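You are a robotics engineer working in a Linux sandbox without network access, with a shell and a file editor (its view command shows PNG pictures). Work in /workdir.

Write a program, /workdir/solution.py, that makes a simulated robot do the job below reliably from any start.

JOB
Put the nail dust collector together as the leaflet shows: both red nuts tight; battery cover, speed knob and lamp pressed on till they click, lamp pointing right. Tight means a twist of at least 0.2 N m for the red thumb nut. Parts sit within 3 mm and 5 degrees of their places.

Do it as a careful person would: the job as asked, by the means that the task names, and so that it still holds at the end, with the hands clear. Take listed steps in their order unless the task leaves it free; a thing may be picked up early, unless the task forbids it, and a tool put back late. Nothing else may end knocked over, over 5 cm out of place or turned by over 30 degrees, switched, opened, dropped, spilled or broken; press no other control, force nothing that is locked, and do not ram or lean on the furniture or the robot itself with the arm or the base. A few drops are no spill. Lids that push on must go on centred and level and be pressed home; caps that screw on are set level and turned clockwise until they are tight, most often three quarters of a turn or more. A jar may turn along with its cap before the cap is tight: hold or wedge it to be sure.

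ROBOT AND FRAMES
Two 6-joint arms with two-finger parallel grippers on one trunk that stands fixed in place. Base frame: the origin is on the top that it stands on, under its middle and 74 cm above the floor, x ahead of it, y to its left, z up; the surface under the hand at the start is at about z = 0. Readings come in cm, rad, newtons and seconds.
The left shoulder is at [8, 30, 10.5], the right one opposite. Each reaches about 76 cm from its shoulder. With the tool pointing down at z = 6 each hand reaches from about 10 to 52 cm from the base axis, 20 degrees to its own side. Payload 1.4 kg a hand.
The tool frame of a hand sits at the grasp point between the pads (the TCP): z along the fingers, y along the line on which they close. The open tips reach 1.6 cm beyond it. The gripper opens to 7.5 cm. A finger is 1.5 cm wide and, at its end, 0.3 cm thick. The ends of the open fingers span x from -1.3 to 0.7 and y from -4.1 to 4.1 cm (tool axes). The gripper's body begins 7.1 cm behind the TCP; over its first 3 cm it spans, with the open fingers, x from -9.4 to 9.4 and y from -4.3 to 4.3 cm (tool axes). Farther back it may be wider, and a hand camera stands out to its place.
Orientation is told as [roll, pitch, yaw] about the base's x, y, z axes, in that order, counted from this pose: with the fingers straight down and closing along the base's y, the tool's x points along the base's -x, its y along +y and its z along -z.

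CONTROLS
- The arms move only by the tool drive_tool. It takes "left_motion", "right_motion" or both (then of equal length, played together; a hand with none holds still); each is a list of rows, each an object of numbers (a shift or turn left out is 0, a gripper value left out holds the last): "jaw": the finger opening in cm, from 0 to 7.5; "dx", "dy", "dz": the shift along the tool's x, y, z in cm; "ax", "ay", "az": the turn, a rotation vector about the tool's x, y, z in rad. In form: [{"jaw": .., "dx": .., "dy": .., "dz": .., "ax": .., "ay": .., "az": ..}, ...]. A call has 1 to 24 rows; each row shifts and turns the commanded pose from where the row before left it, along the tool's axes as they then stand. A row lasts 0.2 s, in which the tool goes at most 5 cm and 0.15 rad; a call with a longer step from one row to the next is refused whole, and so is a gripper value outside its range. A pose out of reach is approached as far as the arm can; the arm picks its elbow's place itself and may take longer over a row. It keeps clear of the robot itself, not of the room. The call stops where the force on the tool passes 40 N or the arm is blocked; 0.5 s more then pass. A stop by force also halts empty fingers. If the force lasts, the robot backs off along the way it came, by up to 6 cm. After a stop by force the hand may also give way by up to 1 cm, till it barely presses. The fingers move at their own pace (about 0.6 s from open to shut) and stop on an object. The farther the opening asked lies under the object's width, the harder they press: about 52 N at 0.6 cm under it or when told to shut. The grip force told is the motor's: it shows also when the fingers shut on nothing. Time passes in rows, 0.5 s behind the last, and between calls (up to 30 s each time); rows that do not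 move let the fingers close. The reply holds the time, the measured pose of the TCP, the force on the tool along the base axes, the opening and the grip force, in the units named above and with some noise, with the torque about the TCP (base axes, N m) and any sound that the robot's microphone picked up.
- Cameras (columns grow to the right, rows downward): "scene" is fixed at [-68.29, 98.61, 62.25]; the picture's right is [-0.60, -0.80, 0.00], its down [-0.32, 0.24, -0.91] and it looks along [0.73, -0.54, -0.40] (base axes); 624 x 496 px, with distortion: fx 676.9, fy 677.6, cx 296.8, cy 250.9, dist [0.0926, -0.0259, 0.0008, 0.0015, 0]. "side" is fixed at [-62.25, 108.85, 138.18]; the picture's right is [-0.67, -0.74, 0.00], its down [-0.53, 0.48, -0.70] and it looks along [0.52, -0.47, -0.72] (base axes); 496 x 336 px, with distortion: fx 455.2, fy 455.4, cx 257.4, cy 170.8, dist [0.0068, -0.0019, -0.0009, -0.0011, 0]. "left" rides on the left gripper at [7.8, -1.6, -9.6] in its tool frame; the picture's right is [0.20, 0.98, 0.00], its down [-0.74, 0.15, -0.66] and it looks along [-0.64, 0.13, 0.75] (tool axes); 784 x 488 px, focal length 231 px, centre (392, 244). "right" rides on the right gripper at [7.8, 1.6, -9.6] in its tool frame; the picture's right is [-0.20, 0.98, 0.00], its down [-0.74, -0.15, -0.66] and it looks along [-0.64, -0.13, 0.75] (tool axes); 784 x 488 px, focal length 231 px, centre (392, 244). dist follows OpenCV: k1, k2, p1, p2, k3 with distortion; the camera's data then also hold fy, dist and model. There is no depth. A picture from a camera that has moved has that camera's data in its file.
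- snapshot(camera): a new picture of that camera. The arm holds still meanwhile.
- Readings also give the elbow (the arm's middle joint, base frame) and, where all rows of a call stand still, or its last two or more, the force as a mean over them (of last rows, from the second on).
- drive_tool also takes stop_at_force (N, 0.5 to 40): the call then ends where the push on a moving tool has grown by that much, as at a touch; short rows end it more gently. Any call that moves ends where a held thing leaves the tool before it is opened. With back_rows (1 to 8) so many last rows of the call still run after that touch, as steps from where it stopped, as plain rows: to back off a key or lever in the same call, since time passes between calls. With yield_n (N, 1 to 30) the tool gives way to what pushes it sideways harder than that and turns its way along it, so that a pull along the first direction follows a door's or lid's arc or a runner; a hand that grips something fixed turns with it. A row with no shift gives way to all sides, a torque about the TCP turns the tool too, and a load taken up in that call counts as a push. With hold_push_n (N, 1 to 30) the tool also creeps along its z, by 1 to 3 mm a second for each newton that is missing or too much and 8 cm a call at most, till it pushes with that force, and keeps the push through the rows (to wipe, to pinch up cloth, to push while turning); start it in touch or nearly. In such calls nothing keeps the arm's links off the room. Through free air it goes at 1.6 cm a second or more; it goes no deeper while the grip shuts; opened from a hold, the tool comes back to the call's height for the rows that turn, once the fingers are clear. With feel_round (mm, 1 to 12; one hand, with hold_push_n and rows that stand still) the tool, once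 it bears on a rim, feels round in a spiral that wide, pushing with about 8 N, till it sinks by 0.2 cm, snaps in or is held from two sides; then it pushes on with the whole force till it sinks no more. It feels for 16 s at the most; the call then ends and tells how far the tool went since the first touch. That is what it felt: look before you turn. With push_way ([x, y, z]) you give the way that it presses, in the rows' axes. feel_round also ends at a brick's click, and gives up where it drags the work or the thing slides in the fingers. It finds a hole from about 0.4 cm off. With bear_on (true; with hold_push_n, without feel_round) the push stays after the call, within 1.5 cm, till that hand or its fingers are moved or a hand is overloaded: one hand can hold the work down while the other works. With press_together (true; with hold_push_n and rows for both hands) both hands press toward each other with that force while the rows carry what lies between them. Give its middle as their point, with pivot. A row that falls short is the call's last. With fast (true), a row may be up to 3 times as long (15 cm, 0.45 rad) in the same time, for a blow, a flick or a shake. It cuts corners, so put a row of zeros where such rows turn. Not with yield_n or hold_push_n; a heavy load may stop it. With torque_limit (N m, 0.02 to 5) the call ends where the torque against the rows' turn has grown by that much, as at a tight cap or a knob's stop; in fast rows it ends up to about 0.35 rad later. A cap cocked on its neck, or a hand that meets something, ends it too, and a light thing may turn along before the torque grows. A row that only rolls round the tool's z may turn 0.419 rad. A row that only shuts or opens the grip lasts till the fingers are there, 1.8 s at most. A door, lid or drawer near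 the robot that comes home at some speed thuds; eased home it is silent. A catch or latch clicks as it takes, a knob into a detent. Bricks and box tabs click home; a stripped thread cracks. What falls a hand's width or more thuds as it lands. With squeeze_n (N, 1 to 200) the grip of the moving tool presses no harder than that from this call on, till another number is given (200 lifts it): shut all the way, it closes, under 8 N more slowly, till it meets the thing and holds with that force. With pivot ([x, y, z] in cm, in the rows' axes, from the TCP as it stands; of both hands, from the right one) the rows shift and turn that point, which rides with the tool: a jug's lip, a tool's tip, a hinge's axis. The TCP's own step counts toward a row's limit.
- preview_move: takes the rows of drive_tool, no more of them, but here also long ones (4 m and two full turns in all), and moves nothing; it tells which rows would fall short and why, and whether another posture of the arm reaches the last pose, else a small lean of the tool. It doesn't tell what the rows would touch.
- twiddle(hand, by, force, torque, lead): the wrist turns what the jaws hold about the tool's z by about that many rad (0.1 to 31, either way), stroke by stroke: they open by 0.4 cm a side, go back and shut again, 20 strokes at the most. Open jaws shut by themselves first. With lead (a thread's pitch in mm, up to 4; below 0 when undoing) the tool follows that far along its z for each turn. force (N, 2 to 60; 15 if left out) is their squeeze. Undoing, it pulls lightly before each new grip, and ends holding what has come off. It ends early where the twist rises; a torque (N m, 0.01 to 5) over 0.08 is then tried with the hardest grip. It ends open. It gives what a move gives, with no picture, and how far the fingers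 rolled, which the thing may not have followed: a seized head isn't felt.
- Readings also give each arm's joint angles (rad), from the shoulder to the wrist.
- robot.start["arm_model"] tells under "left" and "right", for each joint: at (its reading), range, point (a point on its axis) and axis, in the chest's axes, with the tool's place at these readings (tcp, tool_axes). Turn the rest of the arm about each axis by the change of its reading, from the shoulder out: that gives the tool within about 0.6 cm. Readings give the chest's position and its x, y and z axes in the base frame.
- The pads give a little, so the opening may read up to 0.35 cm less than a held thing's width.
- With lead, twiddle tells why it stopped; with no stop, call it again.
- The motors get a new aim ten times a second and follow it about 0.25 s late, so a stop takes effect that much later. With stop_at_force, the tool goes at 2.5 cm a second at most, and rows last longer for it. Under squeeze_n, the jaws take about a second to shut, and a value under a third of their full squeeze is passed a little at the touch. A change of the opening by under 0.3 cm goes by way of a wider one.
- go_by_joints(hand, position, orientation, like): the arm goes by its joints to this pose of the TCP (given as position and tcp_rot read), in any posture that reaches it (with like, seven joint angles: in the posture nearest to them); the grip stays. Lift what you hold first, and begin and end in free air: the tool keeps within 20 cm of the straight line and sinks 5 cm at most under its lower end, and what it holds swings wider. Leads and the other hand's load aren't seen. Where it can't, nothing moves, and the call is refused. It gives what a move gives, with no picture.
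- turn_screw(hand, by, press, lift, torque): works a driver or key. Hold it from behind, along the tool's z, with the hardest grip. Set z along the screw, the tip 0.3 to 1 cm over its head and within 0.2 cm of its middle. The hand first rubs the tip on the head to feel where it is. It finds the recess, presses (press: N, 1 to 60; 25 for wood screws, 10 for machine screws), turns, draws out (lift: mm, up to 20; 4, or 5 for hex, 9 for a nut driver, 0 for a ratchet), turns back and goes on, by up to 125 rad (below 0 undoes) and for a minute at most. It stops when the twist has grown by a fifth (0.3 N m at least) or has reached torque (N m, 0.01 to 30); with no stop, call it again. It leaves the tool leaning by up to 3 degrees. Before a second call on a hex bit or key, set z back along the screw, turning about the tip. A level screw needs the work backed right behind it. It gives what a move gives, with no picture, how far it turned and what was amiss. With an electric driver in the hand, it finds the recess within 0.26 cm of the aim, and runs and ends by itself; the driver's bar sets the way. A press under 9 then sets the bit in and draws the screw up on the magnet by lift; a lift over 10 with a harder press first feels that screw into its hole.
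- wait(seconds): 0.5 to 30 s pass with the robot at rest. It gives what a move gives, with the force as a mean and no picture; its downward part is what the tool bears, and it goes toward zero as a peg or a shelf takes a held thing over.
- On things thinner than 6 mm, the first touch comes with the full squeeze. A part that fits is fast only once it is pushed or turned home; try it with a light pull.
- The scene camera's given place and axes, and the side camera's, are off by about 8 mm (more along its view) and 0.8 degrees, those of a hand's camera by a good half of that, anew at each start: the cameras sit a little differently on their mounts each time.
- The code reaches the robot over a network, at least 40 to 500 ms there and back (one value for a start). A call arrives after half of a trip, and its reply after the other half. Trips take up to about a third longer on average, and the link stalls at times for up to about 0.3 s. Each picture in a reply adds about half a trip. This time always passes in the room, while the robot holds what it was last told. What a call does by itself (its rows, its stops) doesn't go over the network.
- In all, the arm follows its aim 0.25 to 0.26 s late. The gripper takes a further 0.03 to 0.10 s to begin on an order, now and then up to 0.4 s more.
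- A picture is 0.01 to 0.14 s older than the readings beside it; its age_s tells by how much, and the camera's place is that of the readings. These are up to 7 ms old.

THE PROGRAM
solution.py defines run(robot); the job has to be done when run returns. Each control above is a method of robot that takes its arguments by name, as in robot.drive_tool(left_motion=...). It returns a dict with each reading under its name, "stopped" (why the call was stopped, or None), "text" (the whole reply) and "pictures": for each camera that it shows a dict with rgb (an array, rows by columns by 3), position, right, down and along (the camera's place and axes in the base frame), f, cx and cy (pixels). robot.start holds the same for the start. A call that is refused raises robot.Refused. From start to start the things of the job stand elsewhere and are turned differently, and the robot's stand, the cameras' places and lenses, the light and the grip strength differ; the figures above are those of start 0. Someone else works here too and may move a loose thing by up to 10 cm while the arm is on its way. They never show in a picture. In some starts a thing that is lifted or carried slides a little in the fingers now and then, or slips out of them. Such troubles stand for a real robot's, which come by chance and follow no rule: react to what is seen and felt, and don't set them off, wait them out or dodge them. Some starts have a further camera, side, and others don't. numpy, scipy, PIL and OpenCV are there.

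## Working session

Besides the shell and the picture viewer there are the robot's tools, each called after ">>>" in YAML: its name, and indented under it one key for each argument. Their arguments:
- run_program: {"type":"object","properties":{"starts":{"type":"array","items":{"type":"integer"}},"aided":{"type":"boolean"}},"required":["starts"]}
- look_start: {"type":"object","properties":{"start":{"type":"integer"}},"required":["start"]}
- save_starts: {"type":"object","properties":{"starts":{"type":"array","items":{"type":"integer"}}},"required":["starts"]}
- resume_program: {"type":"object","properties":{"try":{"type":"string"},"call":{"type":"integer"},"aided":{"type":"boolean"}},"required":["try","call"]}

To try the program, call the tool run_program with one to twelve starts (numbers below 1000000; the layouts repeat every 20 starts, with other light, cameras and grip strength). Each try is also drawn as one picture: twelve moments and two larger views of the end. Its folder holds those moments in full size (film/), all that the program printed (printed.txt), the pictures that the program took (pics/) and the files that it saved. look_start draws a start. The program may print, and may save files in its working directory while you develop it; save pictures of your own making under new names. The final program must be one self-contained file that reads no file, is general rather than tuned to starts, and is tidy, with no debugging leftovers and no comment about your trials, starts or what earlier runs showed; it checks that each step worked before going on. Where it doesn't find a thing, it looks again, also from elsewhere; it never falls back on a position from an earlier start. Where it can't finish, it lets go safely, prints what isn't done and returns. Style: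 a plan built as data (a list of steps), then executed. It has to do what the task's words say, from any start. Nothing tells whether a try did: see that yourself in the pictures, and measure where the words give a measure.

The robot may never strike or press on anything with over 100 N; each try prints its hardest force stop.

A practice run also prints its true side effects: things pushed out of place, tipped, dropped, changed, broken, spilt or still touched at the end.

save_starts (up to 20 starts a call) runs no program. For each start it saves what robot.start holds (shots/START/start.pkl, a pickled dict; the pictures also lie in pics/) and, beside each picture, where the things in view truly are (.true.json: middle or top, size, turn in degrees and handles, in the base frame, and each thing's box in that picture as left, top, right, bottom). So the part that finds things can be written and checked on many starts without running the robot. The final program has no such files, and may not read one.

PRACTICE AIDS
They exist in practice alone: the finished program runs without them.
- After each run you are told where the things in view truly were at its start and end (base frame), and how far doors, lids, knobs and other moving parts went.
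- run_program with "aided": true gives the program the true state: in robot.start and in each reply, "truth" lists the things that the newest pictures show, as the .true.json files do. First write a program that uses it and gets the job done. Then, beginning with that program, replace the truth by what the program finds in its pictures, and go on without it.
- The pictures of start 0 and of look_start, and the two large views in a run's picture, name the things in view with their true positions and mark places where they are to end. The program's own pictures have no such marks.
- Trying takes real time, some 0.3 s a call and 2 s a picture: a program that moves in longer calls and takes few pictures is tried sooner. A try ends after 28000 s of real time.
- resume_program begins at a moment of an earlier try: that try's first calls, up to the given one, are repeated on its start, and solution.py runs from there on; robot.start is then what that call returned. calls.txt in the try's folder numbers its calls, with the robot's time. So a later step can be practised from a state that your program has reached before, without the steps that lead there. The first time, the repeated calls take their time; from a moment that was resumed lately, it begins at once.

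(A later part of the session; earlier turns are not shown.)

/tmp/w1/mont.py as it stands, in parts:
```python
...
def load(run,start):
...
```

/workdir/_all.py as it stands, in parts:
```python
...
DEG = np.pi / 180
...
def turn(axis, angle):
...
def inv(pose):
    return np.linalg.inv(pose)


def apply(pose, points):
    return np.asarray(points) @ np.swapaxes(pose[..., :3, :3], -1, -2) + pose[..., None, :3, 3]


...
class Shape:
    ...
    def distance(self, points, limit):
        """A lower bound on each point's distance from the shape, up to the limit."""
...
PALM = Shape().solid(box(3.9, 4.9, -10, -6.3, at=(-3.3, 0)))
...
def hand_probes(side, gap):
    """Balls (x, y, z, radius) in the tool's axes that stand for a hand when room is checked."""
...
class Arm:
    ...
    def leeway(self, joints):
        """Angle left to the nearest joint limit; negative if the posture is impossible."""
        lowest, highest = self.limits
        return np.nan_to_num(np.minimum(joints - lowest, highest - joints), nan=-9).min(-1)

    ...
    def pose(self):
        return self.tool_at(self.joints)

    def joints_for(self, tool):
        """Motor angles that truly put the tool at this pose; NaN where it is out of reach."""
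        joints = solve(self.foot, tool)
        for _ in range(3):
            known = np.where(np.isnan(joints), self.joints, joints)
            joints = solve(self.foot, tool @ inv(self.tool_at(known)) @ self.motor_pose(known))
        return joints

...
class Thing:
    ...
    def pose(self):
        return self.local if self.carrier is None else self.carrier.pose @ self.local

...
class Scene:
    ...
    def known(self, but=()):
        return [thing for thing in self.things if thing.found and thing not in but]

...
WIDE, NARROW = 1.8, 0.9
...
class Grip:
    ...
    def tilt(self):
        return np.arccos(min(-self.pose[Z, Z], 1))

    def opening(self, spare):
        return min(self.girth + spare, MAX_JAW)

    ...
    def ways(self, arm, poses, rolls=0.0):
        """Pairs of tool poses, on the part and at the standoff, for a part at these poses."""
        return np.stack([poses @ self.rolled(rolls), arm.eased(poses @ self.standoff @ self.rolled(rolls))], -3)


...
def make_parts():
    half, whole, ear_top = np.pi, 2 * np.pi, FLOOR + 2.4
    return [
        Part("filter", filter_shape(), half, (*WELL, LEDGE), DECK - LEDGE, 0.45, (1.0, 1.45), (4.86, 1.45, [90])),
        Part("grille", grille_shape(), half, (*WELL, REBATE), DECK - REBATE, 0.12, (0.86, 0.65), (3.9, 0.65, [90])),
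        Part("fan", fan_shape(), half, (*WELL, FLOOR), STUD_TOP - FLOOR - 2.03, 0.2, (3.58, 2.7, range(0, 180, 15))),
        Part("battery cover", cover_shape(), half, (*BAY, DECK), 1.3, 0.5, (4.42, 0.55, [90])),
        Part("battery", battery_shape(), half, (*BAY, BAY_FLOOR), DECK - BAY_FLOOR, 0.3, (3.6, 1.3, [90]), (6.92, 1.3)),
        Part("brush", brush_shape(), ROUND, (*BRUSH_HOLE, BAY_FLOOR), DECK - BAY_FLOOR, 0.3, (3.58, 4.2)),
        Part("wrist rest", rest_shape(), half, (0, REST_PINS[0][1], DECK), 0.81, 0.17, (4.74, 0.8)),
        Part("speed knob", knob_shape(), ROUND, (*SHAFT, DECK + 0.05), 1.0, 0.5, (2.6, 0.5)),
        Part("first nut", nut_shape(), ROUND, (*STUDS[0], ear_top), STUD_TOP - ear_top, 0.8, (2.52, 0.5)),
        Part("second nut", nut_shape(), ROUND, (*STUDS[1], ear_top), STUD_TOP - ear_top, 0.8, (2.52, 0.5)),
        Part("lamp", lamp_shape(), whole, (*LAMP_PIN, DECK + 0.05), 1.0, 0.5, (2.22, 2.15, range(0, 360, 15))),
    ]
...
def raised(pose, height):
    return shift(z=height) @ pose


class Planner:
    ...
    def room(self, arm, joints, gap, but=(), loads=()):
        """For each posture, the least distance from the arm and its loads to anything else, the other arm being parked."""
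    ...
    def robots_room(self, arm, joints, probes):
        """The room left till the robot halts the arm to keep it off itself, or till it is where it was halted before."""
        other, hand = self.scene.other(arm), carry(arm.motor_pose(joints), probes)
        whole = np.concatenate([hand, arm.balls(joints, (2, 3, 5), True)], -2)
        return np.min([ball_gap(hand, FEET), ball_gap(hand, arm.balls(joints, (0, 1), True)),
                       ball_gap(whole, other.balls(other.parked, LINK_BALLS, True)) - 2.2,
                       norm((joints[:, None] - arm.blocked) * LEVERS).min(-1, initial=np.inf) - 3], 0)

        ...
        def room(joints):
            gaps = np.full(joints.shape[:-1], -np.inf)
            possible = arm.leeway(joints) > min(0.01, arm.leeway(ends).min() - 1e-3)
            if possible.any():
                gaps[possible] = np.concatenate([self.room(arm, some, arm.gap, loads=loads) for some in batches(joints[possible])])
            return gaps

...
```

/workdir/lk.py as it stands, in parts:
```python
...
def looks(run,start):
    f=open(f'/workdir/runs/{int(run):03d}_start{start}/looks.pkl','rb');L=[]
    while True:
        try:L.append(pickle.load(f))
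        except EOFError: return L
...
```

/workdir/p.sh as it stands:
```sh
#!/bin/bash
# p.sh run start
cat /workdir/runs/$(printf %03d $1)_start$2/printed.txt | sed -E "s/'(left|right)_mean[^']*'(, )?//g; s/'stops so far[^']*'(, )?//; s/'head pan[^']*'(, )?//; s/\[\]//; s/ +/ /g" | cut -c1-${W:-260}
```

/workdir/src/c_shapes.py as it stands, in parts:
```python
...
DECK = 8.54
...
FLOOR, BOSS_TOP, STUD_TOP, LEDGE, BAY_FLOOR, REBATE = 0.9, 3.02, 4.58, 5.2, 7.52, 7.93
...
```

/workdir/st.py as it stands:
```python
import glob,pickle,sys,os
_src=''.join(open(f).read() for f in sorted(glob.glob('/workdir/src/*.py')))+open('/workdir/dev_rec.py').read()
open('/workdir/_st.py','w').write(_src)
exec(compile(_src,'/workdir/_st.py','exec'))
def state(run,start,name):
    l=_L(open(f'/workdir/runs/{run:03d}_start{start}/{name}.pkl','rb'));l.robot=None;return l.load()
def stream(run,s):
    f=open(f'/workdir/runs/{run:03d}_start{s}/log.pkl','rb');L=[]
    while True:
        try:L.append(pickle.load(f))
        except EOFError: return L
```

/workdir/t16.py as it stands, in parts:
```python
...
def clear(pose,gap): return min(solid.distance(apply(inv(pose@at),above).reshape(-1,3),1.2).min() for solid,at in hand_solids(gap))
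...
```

View /workdir/v/a.png

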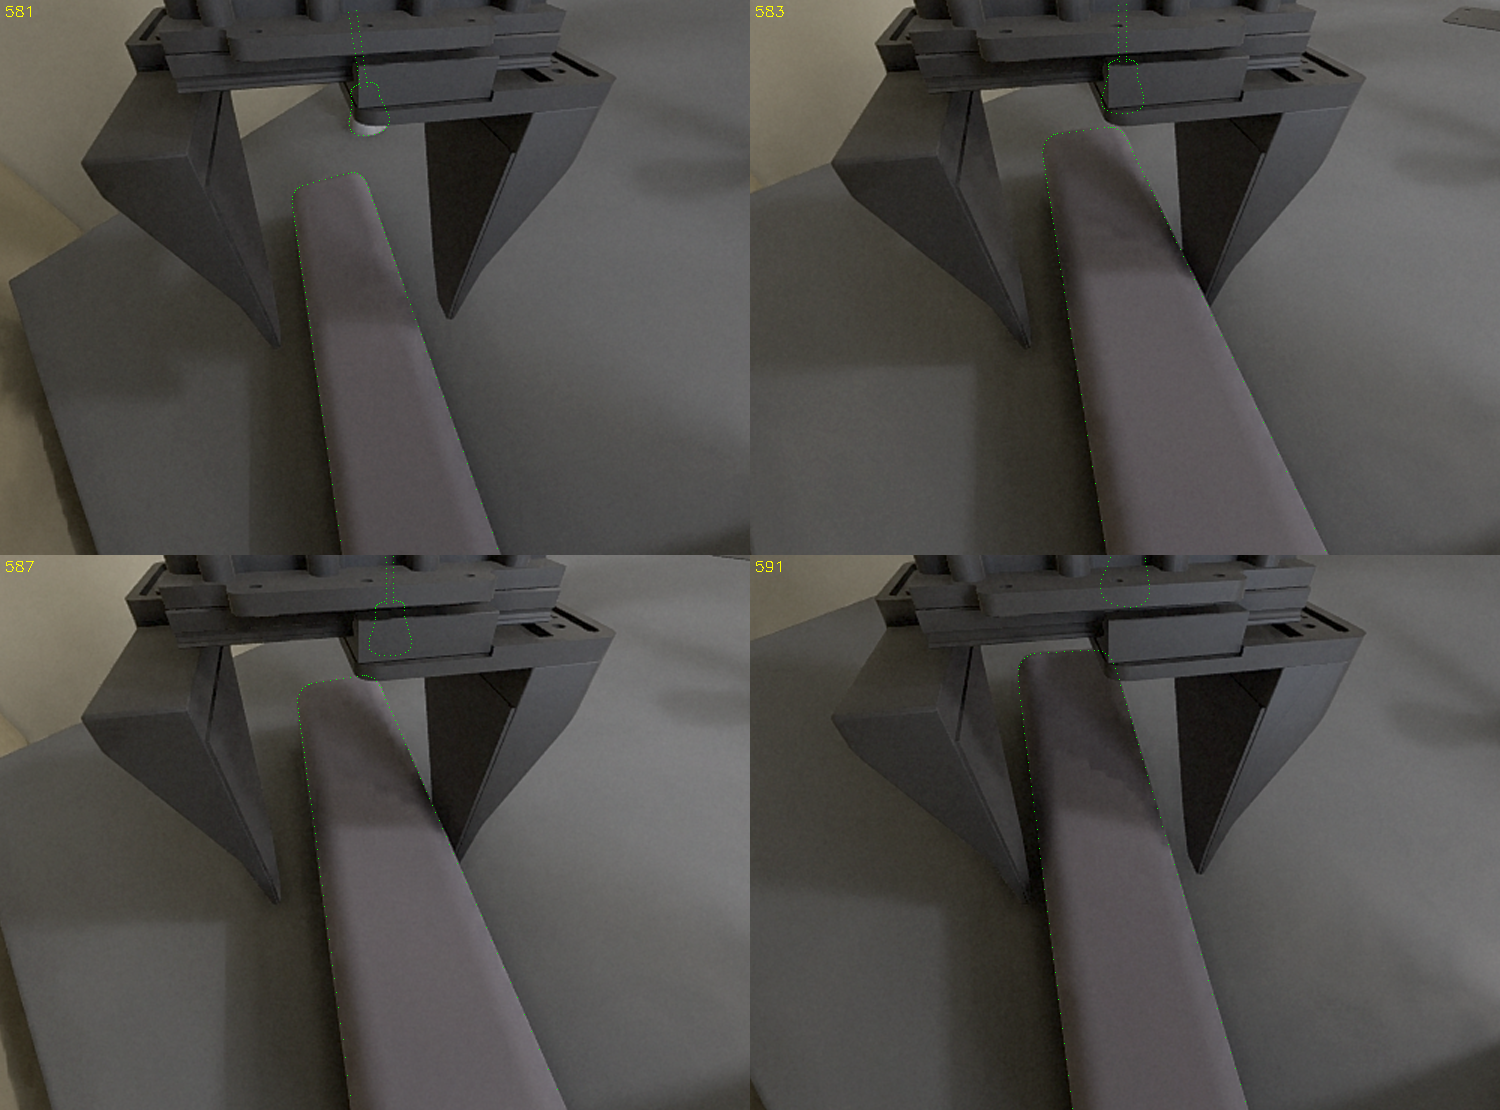

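```bash
cd /workdir && cat > t35.py <<'E'
exec(open('st.py').read())
for p in make_parts():
    print(p.name,sorted({(round(g.tilt/DEG),round(float(PALM.distance(apply(inv(g.pose),p.shape.points),2).min()),2)) for g in p.grips if PALM.distance(apply(inv(g.pose),p.shape.points),2).min()<1})[:8])
j=state(30,56,'s5');part=j.parts['second nut'];P=j.planner;axis=j.housing.pose@part.seat
print(axis[:3,3])
for arm in j.arms:
    grip=part.grips[0]
    x,y,_=apply(inv(axis),arm.foot[None,:3,3])[0]
    angles=np.arctan2(-y,-x)-np.arange(-23,24)*6*DEG
    J=np.array([arm.joints_for(raised(t,0.3)) for t in np.swapaxes(grip.ways(arm,axis@turn(Z,angles)),0,1)])
    print(arm.hand,arm.errors[:6]/DEG)
    print('lee',arm.leeway(J)[:,::2])
    if not np.isnan(J[0]).all(): print('room',P.room(arm,np.nan_to_num(J[0]),grip.opening(NARROW),[part])[::2]);print('rob',P.robots_room(arm,np.nan_to_num(J[0]),hand_probes(1,3.4))[::2])
for t in j.scene.known(): print(t.name,(inv(j.housing.pose)@t.pose)[:3,3],t.carrier and t.carrier.name)
E
python t35.py
```

```text
filter []
grille []
fan []
battery cover []
battery []
brush []
wrist rest [(32, 0.57), (39, -0.29)]
speed knob []
first nut []
second nut []
lamp [(0, 0.85), (8, 0.89), (16, 0.88), (39, 0.95)]
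[ 30.38  15.26   3.26]
left [-0.48  0.73 -0.21 -0.21 -1.38 -1.99]
lee [[-0.23  0.00  0.22  0.44  0.48  0.48  0.48  0.47  0.47  0.46  0.46  0.46  0.46  0.46  0.46  0.47  0.47  0.48  0.48  0.49  0.39  0.18 -0.04 -0.27]
 [-0.23  0.00  0.22  0.39  0.39  0.39  0.38  0.38  0.38  0.37  0.37  0.37  0.37  0.37  0.37  0.38  0.38  0.39  0.39  0.39  0.39  0.18 -0.04 -0.27]]
room [ 0.29  0.42  0.39  0.31  0.35  0.35  0.34  0.30  0.35  0.34  0.33  0.28  0.12  0.11  0.11  0.10  0.44  0.39  0.09  0.11  0.11  0.12  0.32  0.35]
rob [ 12.73  13.36  14.46  15.82  16.32  16.30  16.55  16.26  14.30  12.53  11.08  10.09   9.71   9.97  10.85  12.23  13.96  15.83  16.48  16.12  14.86  13.95  13.35  12.79]
right [ 0.02  0.89 -0.33  1.34  0.56  1.55]
lee [[-0.30 -0.08 -0.13 -9.00 -9.00 -9.00 -9.00 -9.00 -9.00 -9.00 -9.00 -9.00 -9.00 -9.00 -9.00 -9.00 -9.00 -9.00 -9.00 -9.00 -9.00 -0.08 -0.08 -0.30]
 [-0.30 -0.08 -9.00 -9.00 -9.00 -9.00 -9.00 -9.00 -9.00 -9.00 -9.00 -9.00 -9.00 -9.00 -9.00 -9.00 -9.00 -9.00 -9.00 -9.00 -9.00 -9.00 -0.08 -0.30]]
room [ 0.34  0.38  0.37  3.00  3.00  3.00  3.00  3.00  3.00  3.00  3.00  3.00  3.00  3.00  3.00  3.00  3.00  3.00  3.00  3.00  3.00  0.15  0.15  0.17]
rob [ 12.87  12.20  12.06  32.77  32.51  32.24  31.99  31.75  31.54  31.37  31.23  31.14  31.09  31.09  31.14  31.24  31.39  31.57  31.80  32.05  32.32  10.97  11.51  12.51]
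housing [ 0.00  0.00  0.00] None
leaflet [  1.61  29.26   0.05] None
filter [-29.40 -13.37   0.04] None
grille [-33.05  12.70   0.05] None
fan [ 0.06 -2.54  1.22] housing
battery cover [ 39.62  11.05   0.06] None
battery [ 45.37 -12.95   0.06] None
brush [ 32.34 -16.35   0.06] None
wrist rest [ 39.02  24.46   0.05] None
speed knob [ 25.89   8.81   0.05] None
first nut [-5.94 -2.47  3.30] housing
second nut [ 5.94 -2.47  3.30] housing
lamp [50.79 -5.21  0.05] None
```

```bash
cd /workdir && W=200 bash p.sh 30 56 | awk '/=== STEP 1 /,/=== STEP 2/' | tail -n 22 | cut -c1-150; cat > t36.py <<'E'
exec(open('st.py').read())
L=stream(30,56);prev=None
for n,x in enumerate(L[1:],1):
    if isinstance(x[2],str): continue
    for t in x[2].get('truth') or []:
        if 'fan' in t['name']:
            k=(t['foot_top_z'],t['tilt'])
            if k!=prev and n>60: print(n,t['centre'],k)
            prev=k
print(FLOOR,STUD_TOP,LEDGE,DECK)
E
python t36.py; grep -n "def fan_shape" -A16 src/c_shapes.py;  grep -n "def housing_shape" -A32 src/c_shapes.py
```

```text
 #63 t118.3 l [ 29.94 21.50 5.56] F [2.7, -1.3, 4.6] [0.27, -0.04, -0.08] g 3.48 53.8 
 look #64 nudge [-0.01 -0.03 -0.06 0.01 -0.06 -0.05] housing 0.75/0.69/3778| grille 0.92/0.23/124| fan 0.71/0.82/1276[-0.03 0.01 0.12 0.16 -0.10 0.21]
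 > fan ins [-0.02 0.02 0.41 0.44] [ 0.00 0.00] [-0.15 -0.15 0.35] 0.08 True T[-0.10 -0.02] z0.40 yaw0 tilt0
 #65 t121.2 l [ 29.96 21.53 5.54] F [4.6, -2.3, 7.2] [0.37, 0.04, -0.04] g 3.48 53.2 
 > fan ins [-0.09 0.06 0.40 0.40] [ 0.04 -0.04] [-0.13 -0.16 0.10] 0.08 True T[-0.10 -0.02] z0.40 yaw0 tilt0
 #66 t123.5 l [ 29.88 21.43 5.57] F [0.4, -0.6, 3.9] [0.2, -0.04, -0.05] g 3.48 52.8 
 > fan ins [-0.00 0.02 0.43 0.28] [ 0.04 -0.04] [-0.06 -0.22 -0.12] 0.08 True T[-0.10 -0.02] z0.30 yaw0 tilt1
 #67 t125.9 l [ 29.86 21.41 5.56] F [1.4, -0.1, 4.7] [0.26, 0.0, 0.0] g 3.48 53.3 
 > fan ins [ 0.02 -0.00 0.42 0.01] [ 0.04 -0.08] [-0.04 -0.25 -0.28] 0.08 True T[-0.10 -0.13] z0.30 yaw0 tilt1
 #68 t128.2 l [ 29.87 21.45 5.57] F [1.5, -0.4, 3.8] [0.23, -0.01, 0.03] g 3.48 53.3 
 look #69 nudge [-0.03 0.05 -0.02 -0.03 -0.16 -0.02] housing 0.84/0.71/3984| grille 0.91/0.22/123| fan 0.71/0.84/1281[ 0.09 -0.04 -0.04 -0.09 -0.13 -0
 > fan ins [-0.09 0.04 0.39 -0.06] [-0.04 -0.08] [-0.03 -0.29 -0.28] 0.08 True T[-0.10 -0.13] z0.30 yaw0 tilt1
 #70 t131.1 l [ 29.83 21.36 5.55] F [2.4, -0.6, 3.7] [-0.14, 0.01, 0.01] g 3.48 53.2 
 > fan ins [-0.03 0.02 0.37 -0.09] [ 0.04 -0.08] [ 0.00 -0.36 -0.25] 0.08 True T[-0.00 -0.13] z0.30 yaw0 tilt1
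 #71 t133.4 l [ 29.82 21.25 5.55] F [3.2, 0.3, 6.0] [0.17, 0.03, 0.0] g 3.48 53.1 
 > fan ins [ 0.08 0.02 0.37 0.01] [ 0.08 -0.08] [ 0.04 -0.41 -0.20] 0.08 True T[ 0.10 -0.13] z0.30 yaw0 tilt1
 #72 t134.3 l [ 29.80 21.32 5.59] F [-2.5, 0.1, -1.5] [0.0, -0.03, -0.01] g 3.48 52.7 
 #73 t135.4 l [ 29.85 21.28 5.59] F [1.6, 0.1, 0.2] [-0.01, 0.01, -0.01] g 4.47 0.0 
 #74 t136.9 l [ 29.84 21.25 7.78] F [0.8, 0.0, -1.9] [0.0, -0.03, 0.01] g 4.47 0.2 
 look #75 nudge [-0.04 0.02 0.03 0.02 -0.13 0.01] housing 0.79/0.72/4027| grille 0.93/0.32/239| fan 0.73/0.89/1237[-0.02 -0.10 0.15 -0.05 -0.19 -0.03]
 > fan JUDGE [ 0.02 0.10 0.15 0.06 0.19 -0.02] 0.17 True T[ 0.10 -0.13] z0.40 yaw0 tilt0
=== STEP 2 place first nut cpu 42
61 [30.0, 21.6, 3.6] ([1.5, 5.6], 0)
62 [30.0, 21.6, 3.3] ([1.3, 5.4], 0)
65 [30.0, 21.6, 3.3] ([1.3, 5.3], 0)
66 [30.0, 21.6, 3.3] ([1.2, 5.4], 1)
73 [29.9, 21.4, 3.3] ([1.3, 5.3], 0)
148 [29.9, 21.5, 3.1] ([0.8, 5.4], 2)
196 [29.9, 21.5, 3.1] ([0.9, 5.4], 2)
202 [29.9, 21.5, 3.1] ([0.9, 5.3], 2)
0.9 4.58 5.2 8.54
157:def fan_shape():
158-    shape = Shape().body(box(4.37, 4.37, 0, 2.41, 0.62)).loop(ring(4.12, 4.12, 4.12, 2.41), 0.3)
159-    shape.body(lathe((1.8, 2.41), (1.8, 3.91)), foot=0)
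160-    for side in (-1, 1):
161-        shape.body(box(1.5, 1.17, 2.03, 2.41, at=(side * 5.53, 0)))
162-        shape.loop(ring(0.36, 0.36, 0.36, 2.41, (side * 5.94, 0)), 0.5)
163-    return shape.paint("black", (-3.6, 3.6), (-3.6, 3.6), 2.45).paint("black", (-5, 5), (0,), 2.45)
164-
165-
166-def filter_shape():
167-    shape = Shape(0.4).body(box(10.17, 6.19, 0, 1.17), foot=1).body(box(2.43, 0.49, 1.17, 2.47), foot=0)
168-    for side in (-1, 1):
169-        shape.loop(ring(9.65, 2.53, 0, 1.17, (0, side * 3.14)))
170-    return shape.paint("teal", (-9.9, -5, 5, 9.9), (-5.9, 0, 5.9), 1.2)
171-
172-
173-def grille_shape():
132:def housing_shape():
133-    shape = Shape(0.5).body(box(16.6, 10.06, 0, DECK, 1.74), foot=0.1, solid=False)
134-    shape.loop(ring(10.7, 6.75, 0, DECK, WELL)).loop(ring(10.2, 6.26, 0, REBATE, WELL), 0.5)
135-    shape.loop(ring(1.9, 3.53, 0, DECK, BAY)).loop(ring(1.28, 1.28, 1.28, DECK, BRUSH_HOLE))
136-    for side in (-1, 1):
137-        shape.solid(box(3.18, 10.03, 0, REBATE, 1.7, (side * 13.4, 0)))
138-        shape.solid(box(2.85, 10.03, 0, DECK, 1.7, (side * 13.74, 0)))
139-        shape.solid(box(10.24, 0.29, 0, LEDGE, at=(0, WELL[1] + side * 6.06)))
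140-    shape.solid(box(14, 2.8, 0, DECK, at=(0, 7.24))).solid(box(14, 0.32, 0, DECK, at=(0, -9.71)))
141-    shape.solid(box(14, 3.11, 0, REBATE, at=(0, 6.92))).solid(box(14, 0.63, 0, REBATE, at=(0, -9.39)))
142-    pins = [(at, 0.39, DECK, DECK + 0.81) for at in REST_PINS] + [(at, 0.29, DECK, DECK + 1) for at in (SHAFT, LAMP_PIN)]
143-    pins += [(at, 0.7, FLOOR, BOSS_TOP) for at in STUDS] + [(at, 0.26, BOSS_TOP, STUD_TOP) for at in STUDS]
144-    for at, radius, bottom, top in pins:
145-        shape.body(lathe((radius, bottom), (radius, top), at=at), 0.3, foot=0)
146-    for at in (SHAFT, LAMP_PIN):
147-        shape.loop(ring(0.7, 0.7, 0.7, DECK + 0.03, at))
148-    return shape.paint("white", (-13, 13), (-8, 2, 8), DECK).paint("white", (-4, 4), (7,), DECK)
149-
150-
151-def leaflet_shape():
152-    board = apply(shift(0, -9.4, 0.3) @ turn(X, 62 * DEG), box(21, 14.85, -0.2, 0, at=(0, 14.85)))
153-    shape = Shape(1.0).loop(board[1]).solid([*board[1], (-21, 9.7, 0), (21, 9.7, 0)])
154-    return shape.paint("paper", (-18, 0, 18), (-8.5,), 2.0)
155-
156-
157-def fan_shape():
158-    shape = Shape().body(box(4.37, 4.37, 0, 2.41, 0.62)).loop(ring(4.12, 4.12, 4.12, 2.41), 0.3)
159-    shape.body(lathe((1.8, 2.41), (1.8, 3.91)), foot=0)
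160-    for side in (-1, 1):
161-        shape.body(box(1.5, 1.17, 2.03, 2.41, at=(side * 5.53, 0)))
162-        shape.loop(ring(0.36, 0.36, 0.36, 2.41, (side * 5.94, 0)), 0.5)
163-    return shape.paint("black", (-3.6, 3.6), (-3.6, 3.6), 2.45).paint("black", (-5, 5), (0,), 2.45)
164-
```

```bash
cd /workdir && cat > t37.py <<'E'
import re,glob,sys,collections
run=int(sys.argv[1]);out=collections.defaultdict(list)
for d in sorted(glob.glob(f'runs/{run:03d}_start*')):
    s=d.split('start')[1];cur=None;n=0
    for l in open(d+'/printed.txt'):
        m=re.match(r'\s*> (.*) ins \[(.*?)\].*(True|False) T\[(.*?)\] z(\S+) yaw(\S+) tilt(\d+)',l)
        if m: cur=m;n+=m[3]=='True';continue
        if cur and ('JUDGE' in l or 'push' in l or re.match(r'(place|press|tighten|inspect).*:',l)):
            h=float(cur[2].split()[2]);out[cur[1]].append(f"{s}:{n}p {h:.2f}/{float(cur[5]):.1f}"+(f"t{cur[7]}" if cur[7]!='0' else '')+('!' if 'JUDGE' not in l and 'push' not in l else ''));cur=None;n=0
for k,v in out.items(): print(k,'  '.join(v))
E
python t37.py 30
```

```text
fan 50:1p -0.04/0.0  53:6p 0.35/0.3t1  54:3p 0.09/0.0t1  55:7p -0.00/0.0  56:7p 0.37/0.3t1  57:2p -0.01/0.0  58:5p 0.02/0.0  59:3p -0.02/0.0  60:1p -0.01/0.0t1  62:3p 0.04/0.0  64:3p 0.04/0.0  67:1p -0.00/0.0
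first nut 50:1p 0.67/0.6  53:2p 0.51/0.6  54:1p 0.54/0.6  55:1p 0.53/0.6  56:6p 0.36/0.6  57:1p 0.72/0.6  58:3p 0.64/0.6  59:2p 0.52/0.6  60:3p 0.68/0.6  62:1p 0.59/0.6  64:7p 0.51/0.6  67:1p 0.68/0.6
second nut 50:1p 0.55/0.6  53:1p 0.46/0.6  54:1p 0.62/0.6  55:2p 0.66/0.6  56:2p 0.66/0.6  57:3p 0.80/0.8t1  58:1p 0.60/0.6  59:10p 0.98/1.1t1  60:14p 0.65/0.6  62:1p 0.64/0.6  64:2p 0.53/0.6  67:1p 0.52/0.6
filter 50:1p 0.01/0.0  53:3p -0.09/0.0  54:1p -0.03/0.0  55:1p 0.19/0.0t1  56:1p 0.32/0.3  57:2p 0.00/0.0  58:1p 0.10/0.0t1  59:1p -0.03/0.0  60:1p 0.01/0.0  62:1p 0.05/0.0  64:1p 0.13/0.0t1  67:1p 0.09/0.0
grille 50:5p 0.08/-0.0  53:2p 0.08/-0.0t1  54:5p 0.23/-0.0t2  54:6p 0.26/-0.0  55:1p -0.04/-0.0  56:6p 0.27/-0.0t1  57:4p -0.05/-0.0  58:4p 0.05/-0.0  59:2p -0.07/-0.0  60:5p 0.14/-0.0t1  62:7p 0.09/-0.0  64:2p -0.06/-0.0  67:2p -0.01/-0.0
battery 50:1p 0.09/-0.0t2  53:1p -0.03/-0.0t1  54:1p -0.10/-0.0  55:1p 0.12/-0.0t1  56:1p -0.01/-0.0t2  57:2p 0.04/-0.0t2  58:1p -0.02/-0.0  59:1p -0.04/-0.0  60:1p -0.12/-0.0t1  62:1p -0.02/-0.0  64:1p -0.24/-0.0t1  67:1p -0.00/-0.0t2
battery cover 50:1p -0.09/-0.0t1  53:1p -0.04/-0.0t1  54:1p 0.12/0.1  55:1p -0.02/-0.0  56:1p 0.05/-0.0t2  57:1p 0.02/-0.0t1  58:1p -0.00/-0.0  59:1p -0.05/-0.0  60:1p -0.02/-0.0t2  62:1p -0.03/-0.0t1  64:2p -0.05/-0.0  67:1p -0.14/-0.0
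speed knob 50:1p 0.09/0.0t1  53:2p 0.05/-0.1t2  54:6p 0.07/0.0t1  55:1p 0.06/0.1t1  56:2p 0.04/0.0t1  57:1p -0.10/0.0t1  58:28p 0.11/0.1t1!  58:1p 0.10/0.1t1  59:1p -0.04/0.0t1  60:6p -0.33/0.0  62:1p 0.09/0.0t1  64:1p -0.01/0.0t2  67:1p 0.09/0.0t1
wrist rest 50:1p 0.05/-0.0  53:1p 0.09/-0.0t1  54:1p 0.00/-0.0t1  55:33p 1.22/0.7t2!  55:4p -0.04/-0.0t1  56:13p -0.08/-0.0  57:8p 0.05/-0.0t1  58:1p -0.12/-0.0  59:10p 0.42/-0.0t3  60:1p -0.03/-0.0t1  62:1p -0.02/-0.0t1  64:1p 0.01/-0.0  64:15p -0.05/-0.0  67:1p -0.14/-0.0
lamp 50:5p -0.09/0.0  53:1p -0.05/0.0  54:1p -0.02/0.0  55:6p -0.10/0.0  56:7p -0.04/0.0  57:2p -0.05/0.0  58:8p -0.12/0.0  59:1p -0.09/0.0  60:2p -0.01/0.0  62:1p -0.06/0.0  64:1p 0.02/0.0  67:10p -0.11/0.0
brush 50:1p -0.06/-0.0  53:3p -0.19/-0.0  54:1p -0.17/-0.0  55:1p -0.03/-0.0t1  56:3p -0.14/-0.0t1  57:2p -0.10/-0.0t1  58:1p -0.08/-0.0t1  59:1p -0.11/-0.0t1  60:1p -0.02/-0.0t1  62:1p -0.12/-0.0  64:1p -0.10/-0.0  67:2p -0.05/-0.0t1
```

```bash
cd /workdir && cat > ins.sh <<'E'
W=300 bash p.sh $1 $2 | awk -v p="$3" '/=== STEP/{on=index($0,p)>0} on' | grep -E "ins \[|look|JUDGE|PICK|^[a-z].*:" | sed -E "s/^ > [a-z ]* ins //; s/False/-/; s/True/B/; s/^ look (#[0-9]+) nudge \[[^]]*\]/L\1/; s/\[ /[/g; s/ yaw/ y/; s/ tilt/ t/; s/0\././g" | awk -v k="${3##* }" '/^L/{n=split($0,a,"|");o=$1;for(i=1;i<=n;i++) if(index(a[i],k)||index(a[i],"housing")) {s=a[i];sub(/^L#[0-9]+/,"",s);o=o s}; print o; next} {print}' | tail -n +${4:-1} | head -n ${5:-100}
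E
bash ins.sh 30 58 "speed knob" 1 34
```

```text
 > speed knob PICK right 14 0 2.6 T[-28.44 38.47] z-8.59 y-139 t0
L#502 housing .80/.50/257 knob .86/.98/171
L#504 housing .54/.50/52 knob .87/.98/174
L#506 knob .80/.89/187
L#510 knob .88/.75/117[-.03 -.05 -.03 .18 .68 -.04]
L#512 housing .97/.51/1210 knob .92/.13/119[.04 -.01 -.03 -.09 -.13 .13]
L#514 housing .95/.41/1098 knob .85/.18/112[-.02 -.06 .05 -.20 .07 -.07]
[-.23 -.25 1.88 -.47] [.00 .00] [.00 .00 .00] .1 - T[.01 -.23] z1.91 y-40 t0
[-.14 -.10 1.56 -.13] [.00 .00] [.13 .14 .26] .14 - T[-.06 -.04] z1.51 y-40 t0
[-.09 -.07 1.21 -.25] [.00 .00] [.20 .19 .33] .18 - T[.04 -.01] z1.21 y-39 t0
[.02 -.05 .94 -.02] [.00 .00] [.25 .23 .47] .18 - T[.17 -.07] z.91 y-39 t1
L#520 housing .95/.37/1175 knob .76/.18/115[.02 .00 -.02 -.06 -.08 .00]
[.03 -.08 .86 .09] [.00 .00] [.24 .26 .47] .18 B T[.17 -.07] z.91 y-39 t1
[.09 .11 .92 .21] [.00 .04] [.22 .30 .42] .18 B T[.19 .16] z1.01 y-39 t1
[.09 .03 .94 .32] [-.04 .00] [.17 .26 .31] .18 B T[.23 .06] z1.01 y-39 t1
[.09 .01 .95 .22] [-.04 .00] [.10 .25 .13] .18 B T[.23 .06] z1.01 y-39 t1
L#525 housing .97/.38/959 knob .78/.20/112[.01 .03 .03 -.17 -.06 -.10]
[.10 .01 .95 .16] [-.04 .00] [.03 .24 .01] .18 B T[.23 .06] z1.01 y-39 t1
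[-.03 -.06 .88 -.10] [-.04 .00] [-.05 .24 -.08] .18 B T[.13 .03] z.91 y-39 t1
[-.05 .05 .95 -.21] [-.04 .04] [-.05 .27 -.02] .18 B T[.10 .12] z1.01 y-39 t1
[-.17 -.03 .95 -.22] [-.12 -.04] [-.05 .27 .09] .18 B T[.00 .09] z1.01 y-39 t1
L#530 housing .97/.41/1014 knob .77/.18/115[-.01 -.01 -.03 -.12 -.20 .08]
[-.15 .09 .92 .04] [.00 .12] [-.02 .26 .21] .18 B T[-.03 .18] z1.01 y-39 t1
[-.10 .13 .99 .05] [.00 .12] [.06 .28 .19] .18 B T[.06 .22] z1.11 y-39 t0
[.00 .10 .97 .05] [.00 .12] [.12 .27 .17] .18 B T[.10 .12] z1.11 y-39 t0
[.02 -.09 1.18 .04] [-.08 -.12] [.11 .28 .14] .18 B T[.17 -.07] z1.21 y-39 t1
L#535 housing .96/.37/888 knob .82/.19/114[.01 -.02 .06 .01 -.00 -.03]
[-.02 -.05 1.16 -.05] [-.08 -.12] [.06 .27 .12] .18 B T[.13 .03] z1.21 y-39 t0
[-.05 -.10 1.13 -.01] [-.12 -.12] [.03 .23 .14] .18 B T[.17 -.07] z1.21 y-39 t0
[-.03 -.11 1.02 .01] [.12 -.12] [-.01 .22 .15] .18 B T[.17 -.07] z1.01 y-39 t0
[-.00 -.24 1.13 .08] [.12 -.12] [.07 .21 .14] .18 B T[.11 -.19] z1.21 y-39 t0
[.09 -.09 .96 -.07] [.12 -.12] [.14 .28 .10] .18 - T[.35 .00] z1.01 y-39 t0
L#541 housing .94/.41/771 knob .76/.18/113[-.03 -.01 -.02 .11 .12 .07]
[.16 -.05 .94 .01] [.12 -.12] [.15 .26 .14] .18 B T[.35 .00] z1.01 y-39 t0
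```

```bash
cd /workdir && bash ins.sh 30 55 "wrist rest" 1 24;echo ...; bash ins.sh 30 55 "wrist rest" 48 24
```

```text
 > wrist rest PICK right 14 0 4.74 T[-4.67 21.23] z-8.54 y25 t0
L#586 rest .91/.73/727
L#588 rest .92/.67/646
L#590 rest .87/.46/717
L#595 rest .83/.50/653[.11 -.00 -.00 -.50 .27 .02]
L#597 housing .99/.90/429[.05 .05 .00 -.00 .00 -.20] rest .72/.71/612[-.01 -.03 -.06 -.30 .09 .01]
L#599 housing .99/.90/763 rest .64/.77/624[.06 -.01 -.04 -.13 -.24 .01]
[.02 -.44 1.59 .24] [.00 .00] [.00 .00 .00] .1 - T[.42 -.30] z1.46 y0 t1
[-.05 -.18 1.20 .01] [.00 .00] [-.01 .24 -.13] .1 - T[.46 -.08] z1.06 y0 t1
[-.04 -.10 .90 .08] [.00 .00] [.02 .34 -.14] .1 - T[.46 -.08] z.76 y0 t1
L#604 housing .99/.87/738 rest .66/.75/622[.40 .26 -.39 3.19 .61 .10]
[-.44 -.36 .51 .23] [.00 .00] [.04 .39 -.18] .1 B T[.56 -.05] z.76 y0 t2
[.25 .07 .53 .10] [.00 .00] [.28 .55 -.31] .1 B T[1.07 .32] z.76 y0 t2
[.24 .04 .51 .14] [.00 .00] [.14 .51 -.36] .1 B T[1.07 .32] z.76 y0 t2
[.16 -.03 .52 -.00] [.00 .00] [.01 .49 -.44] .1 B T[1.10 .22] z.76 y0 t2
L#609 housing .99/.88/700 rest .71/.77/628[.15 .13 .35 -.71 .45 -.16]
[-.04 -.13 .86 -.18] [.00 .00] [-.08 .51 -.44] .1 B T[1.10 .22] z.76 y0 t2
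[-.03 .05 .93 -.09] [.00 .00] [-.05 .55 -.34] .1 B T[1.04 .41] z.66 y0 t2
[.06 .06 .93 -.07] [.04 -.04] [-.04 .52 -.29] .1 B T[1.11 .54] z.66 y0 t2
[.05 -.01 .93 .00] [.00 -.04] [-.05 .47 -.25] .1 B T[1.04 .41] z.66 y0 t2
L#614 housing .99/.91/699 rest .69/.78/637[-.06 .03 .04 -.61 -.03 -.03]
[.04 -.08 .97 -.04] [-.04 -.04] [-.07 .45 -.25] .1 B T[1.04 .41] z.66 y0 t2
[-.05 -.04 .95 -.14] [-.08 -.04] [-.12 .47 -.23] .1 B T[1.04 .41] z.76 y0 t2
[-.12 .02 .97 -.06] [-.12 .04] [-.14 .47 -.16] .1 B T[.92 .48] z.76 y0 t2
...
[.05 -.08 1.10 -.30] [.16 -.12] [-.12 .49 -.62] .1 B T[.82 .45] z.66 y0 t2
[.14 -.11 1.07 -.30] [.16 -.12] [-.06 .47 -.45] .1 B T[.92 .48] z.66 y0 t2
[-.10 -.22 1.12 .02] [-.16 -.16] [-.05 .46 -.29] .1 B T[.76 .33] z.66 y0 t2
L#644 housing .99/.89/606 rest .69/.82/620[.09 .05 .15 -.54 .87 .06]
[-.09 .15 1.22 .24] [-.04 .20] [-.08 .50 -.30] .1 B T[.83 .77] z.66 y0 t2
place wrist rest: the wrist rest does not go in
L#645 housing .99/.88/625 rest .70/.83/620[.04 -.00 -.01 -.81 -.03 -.13]
L#647 housing .96/.89/707 rest .49/.84/625[.03 -.03 -.01 -.09 -.04 -.19]
place wrist rest: the wrist rest is not where it should be
L#648 housing .96/.90/725 rest .60/.80/658[.38 -.03 -.38 8.48 -1.70 -.05]
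L#650 housing .85/.50/149 rest .63/.69/680[-.19 -.05 -.03 -2.64 -.18 .56]
L#655 housing .80/.50/213[-.07 .05 -.00 -.00 -.00 .04] rest .83/.86/688[-.55 .54 .00 -.00 .00 -.58]
 > wrist rest PICK right 0 0 4.74 T[-17.02 24.27] z-8.54 y16 t0
L#658 housing .86/.87/440 rest .94/.86/474[-.11 .02 .00 .00 -.00 -.13]
L#660 housing .81/.50/177 rest .90/.87/665
L#662 housing .94/.50/107 rest .84/.78/760
L#669 housing .94/.50/125 rest .87/.68/628[.12 -.02 .01 -.30 -.00 -.02]
L#671 housing .99/.89/450 rest .93/.65/574[-.03 -.04 -.05 -.24 -.03 .03]
L#673 housing .99/.91/758 rest .68/.74/593[.08 -.04 -.04 -.01 -.73 -.02]
[-.09 -.23 1.72 .24] [.00 .00] [.00 .00 .00] .1 - T[.08 -.19] z1.66 y0 t1
[-.03 -.16 1.31 .18] [.00 .00] [.05 .13 -.13] .25 - T[.14 -.07] z1.36 y0 t0
[.01 -.05 .84 -.05] [.00 .00] [.06 .21 -.23] .23 - T[.21 .06] z.86 y0 t0
L#678 housing .99/.91/703 rest .62/.76/595[-.06 -.01 .06 -.03 .59 .11]
[.18 -.04 .83 .06] [.00 .00] [.06 .24 -.20] .23 B T[.31 .08] z.86 y0 t1
```

```bash
cd /workdir && cat > t38.py <<'E'
exec(open('st.py').read())
import re
name=sys.argv[1]
for run in map(int,sys.argv[2:]):
  for d in sorted(glob.glob(f'runs/{run:03d}_start*')):
    s=d.split('start')[1];f=open(d+'/looks.pkl','rb');L={}
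    while True:
        try: l=pickle.load(f);l.pop('jpg');L[l['n']]=l
        except EOFError: break
    seq=[];last=None
    def flush():
        if seq: print(s,info,'n',len(seq),'err first',seq[0],'at contact',seq[min(2,len(seq)-1)],'last',seq[-1]);seq.clear()
    for l in open(d+'/printed.txt'):
        m=re.match(r' look #(\d+)',l)
        if m: last=int(m[1])
        m=re.match(r'\s*> (.*) ins \[(.*?)\].*(True|False) T\[(.*?)\] z(\S+) yaw(\S+) tilt(\d+)',l)
        if m and m[1]==name:
            if not seq:
                k=L[last];g=inv(k['poses'][name])@k['tool'];info=f"{k['hand'][0]} tilt {np.degrees(np.arcsin(g[2,0])):4.0f}"
            b=np.array(m[2].split(),float);t=np.r_[np.array(m[4].split(),float),float(m[5])];seq.append(t-b[:3])
        elif 'JUDGE' in l or 'PICK' in l or 'does not' in l: flush()
E
python t38.py "wrist rest" 28 30
```

```text
40 l tilt   -1 n 6 err first [-0.04  0.00 -0.51] at contact [-0.10 -0.02 -0.34] last [-0.05  0.01 -0.36]
40 l tilt   -2 n 36 err first [-0.92  0.29 -0.28] at contact [-0.90  0.27  0.11] last [-0.65  0.35  0.20]
40 l tilt   -3 n 36 err first [-0.60  0.35 -0.12] at contact [-0.60  0.43  0.16] last [-0.29  0.37  0.23]
43 r tilt    7 n 14 err first [-0.08  0.13 -0.35] at contact [-0.12  0.14 -0.33] last [-0.22  0.10 -0.39]
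48 l tilt   -0 n 6 err first [-0.08  0.17 -0.07] at contact [-0.10  0.21  0.06] last [-0.13  0.20  0.06]
49 r tilt   23 n 5 err first [ 0.04  0.06 -0.23] at contact [-0.06  0.05 -0.15] last [-0.04  0.09 -0.02]
52 r tilt   -7 n 7 err first [ 0.06  0.03  0.11] at contact [ 0.16  0.07 -0.08] last [ 0.10  0.12  0.05]
50 r tilt  -28 n 5 err first [ 0.00  0.08 -0.07] at contact [ 0.01  0.10 -0.09] last [ 0.03  0.16 -0.09]
53 r tilt  -28 n 6 err first [ 0.08  0.09 -0.16] at contact [ 0.14  0.12 -0.04] last [ 0.14  0.11 -0.13]
54 r tilt  -28 n 4 err first [-0.09  0.08  0.13] at contact [-0.14  0.07  0.13] last [-0.12  0.08 -0.04]
55 r tilt  -14 n 36 err first [ 0.40  0.14 -0.13] at contact [ 0.50  0.02 -0.14] last [ 0.92  0.62 -0.56]
55 r tilt    1 n 10 err first [ 0.17  0.04 -0.06] at contact [ 0.20  0.11  0.02] last [ 0.07  0.17  0.00]
56 l tilt    0 n 20 err first [-0.14  0.08 -0.07] at contact [-0.19  0.01 -0.03] last [-0.08  0.03  0.04]
57 r tilt  -39 n 12 err first [-0.11  0.13 -0.04] at contact [-0.16  0.23  0.00] last [-0.04  0.22 -0.09]
58 r tilt   16 n 6 err first [ 0.24  0.03 -0.09] at contact [ 0.21  0.08  0.06] last [ 0.22  0.08  0.08]
59 r tilt   -0 n 12 err first [-0.07  0.18 -0.32] at contact [-0.14  0.18 -0.48] last [-0.06  0.19 -0.46]
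60 l tilt    1 n 5 err first [-0.17  0.06  0.00] at contact [-0.15  0.10  0.01] last [-0.19  0.12 -0.01]
62 l tilt   -7 n 6 err first [ 0.02  0.22  0.01] at contact [-0.03  0.10  0.00] last [-0.02  0.19 -0.02]
64 l tilt   -7 n 6 err first [ 0.07 -0.03 -0.03] at contact [ 0.11 -0.02  0.02] last [ 0.10  0.00 -0.05]
64 l tilt   -7 n 21 err first [-0.26  0.06 -0.21] at contact [-0.31  0.16 -0.20] last [-0.15 -0.04  0.01]
67 l tilt   -0 n 4 err first [-0.01  0.16  0.12] at contact [-0.02  0.10  0.16] last [-0.07  0.11  0.10]
```

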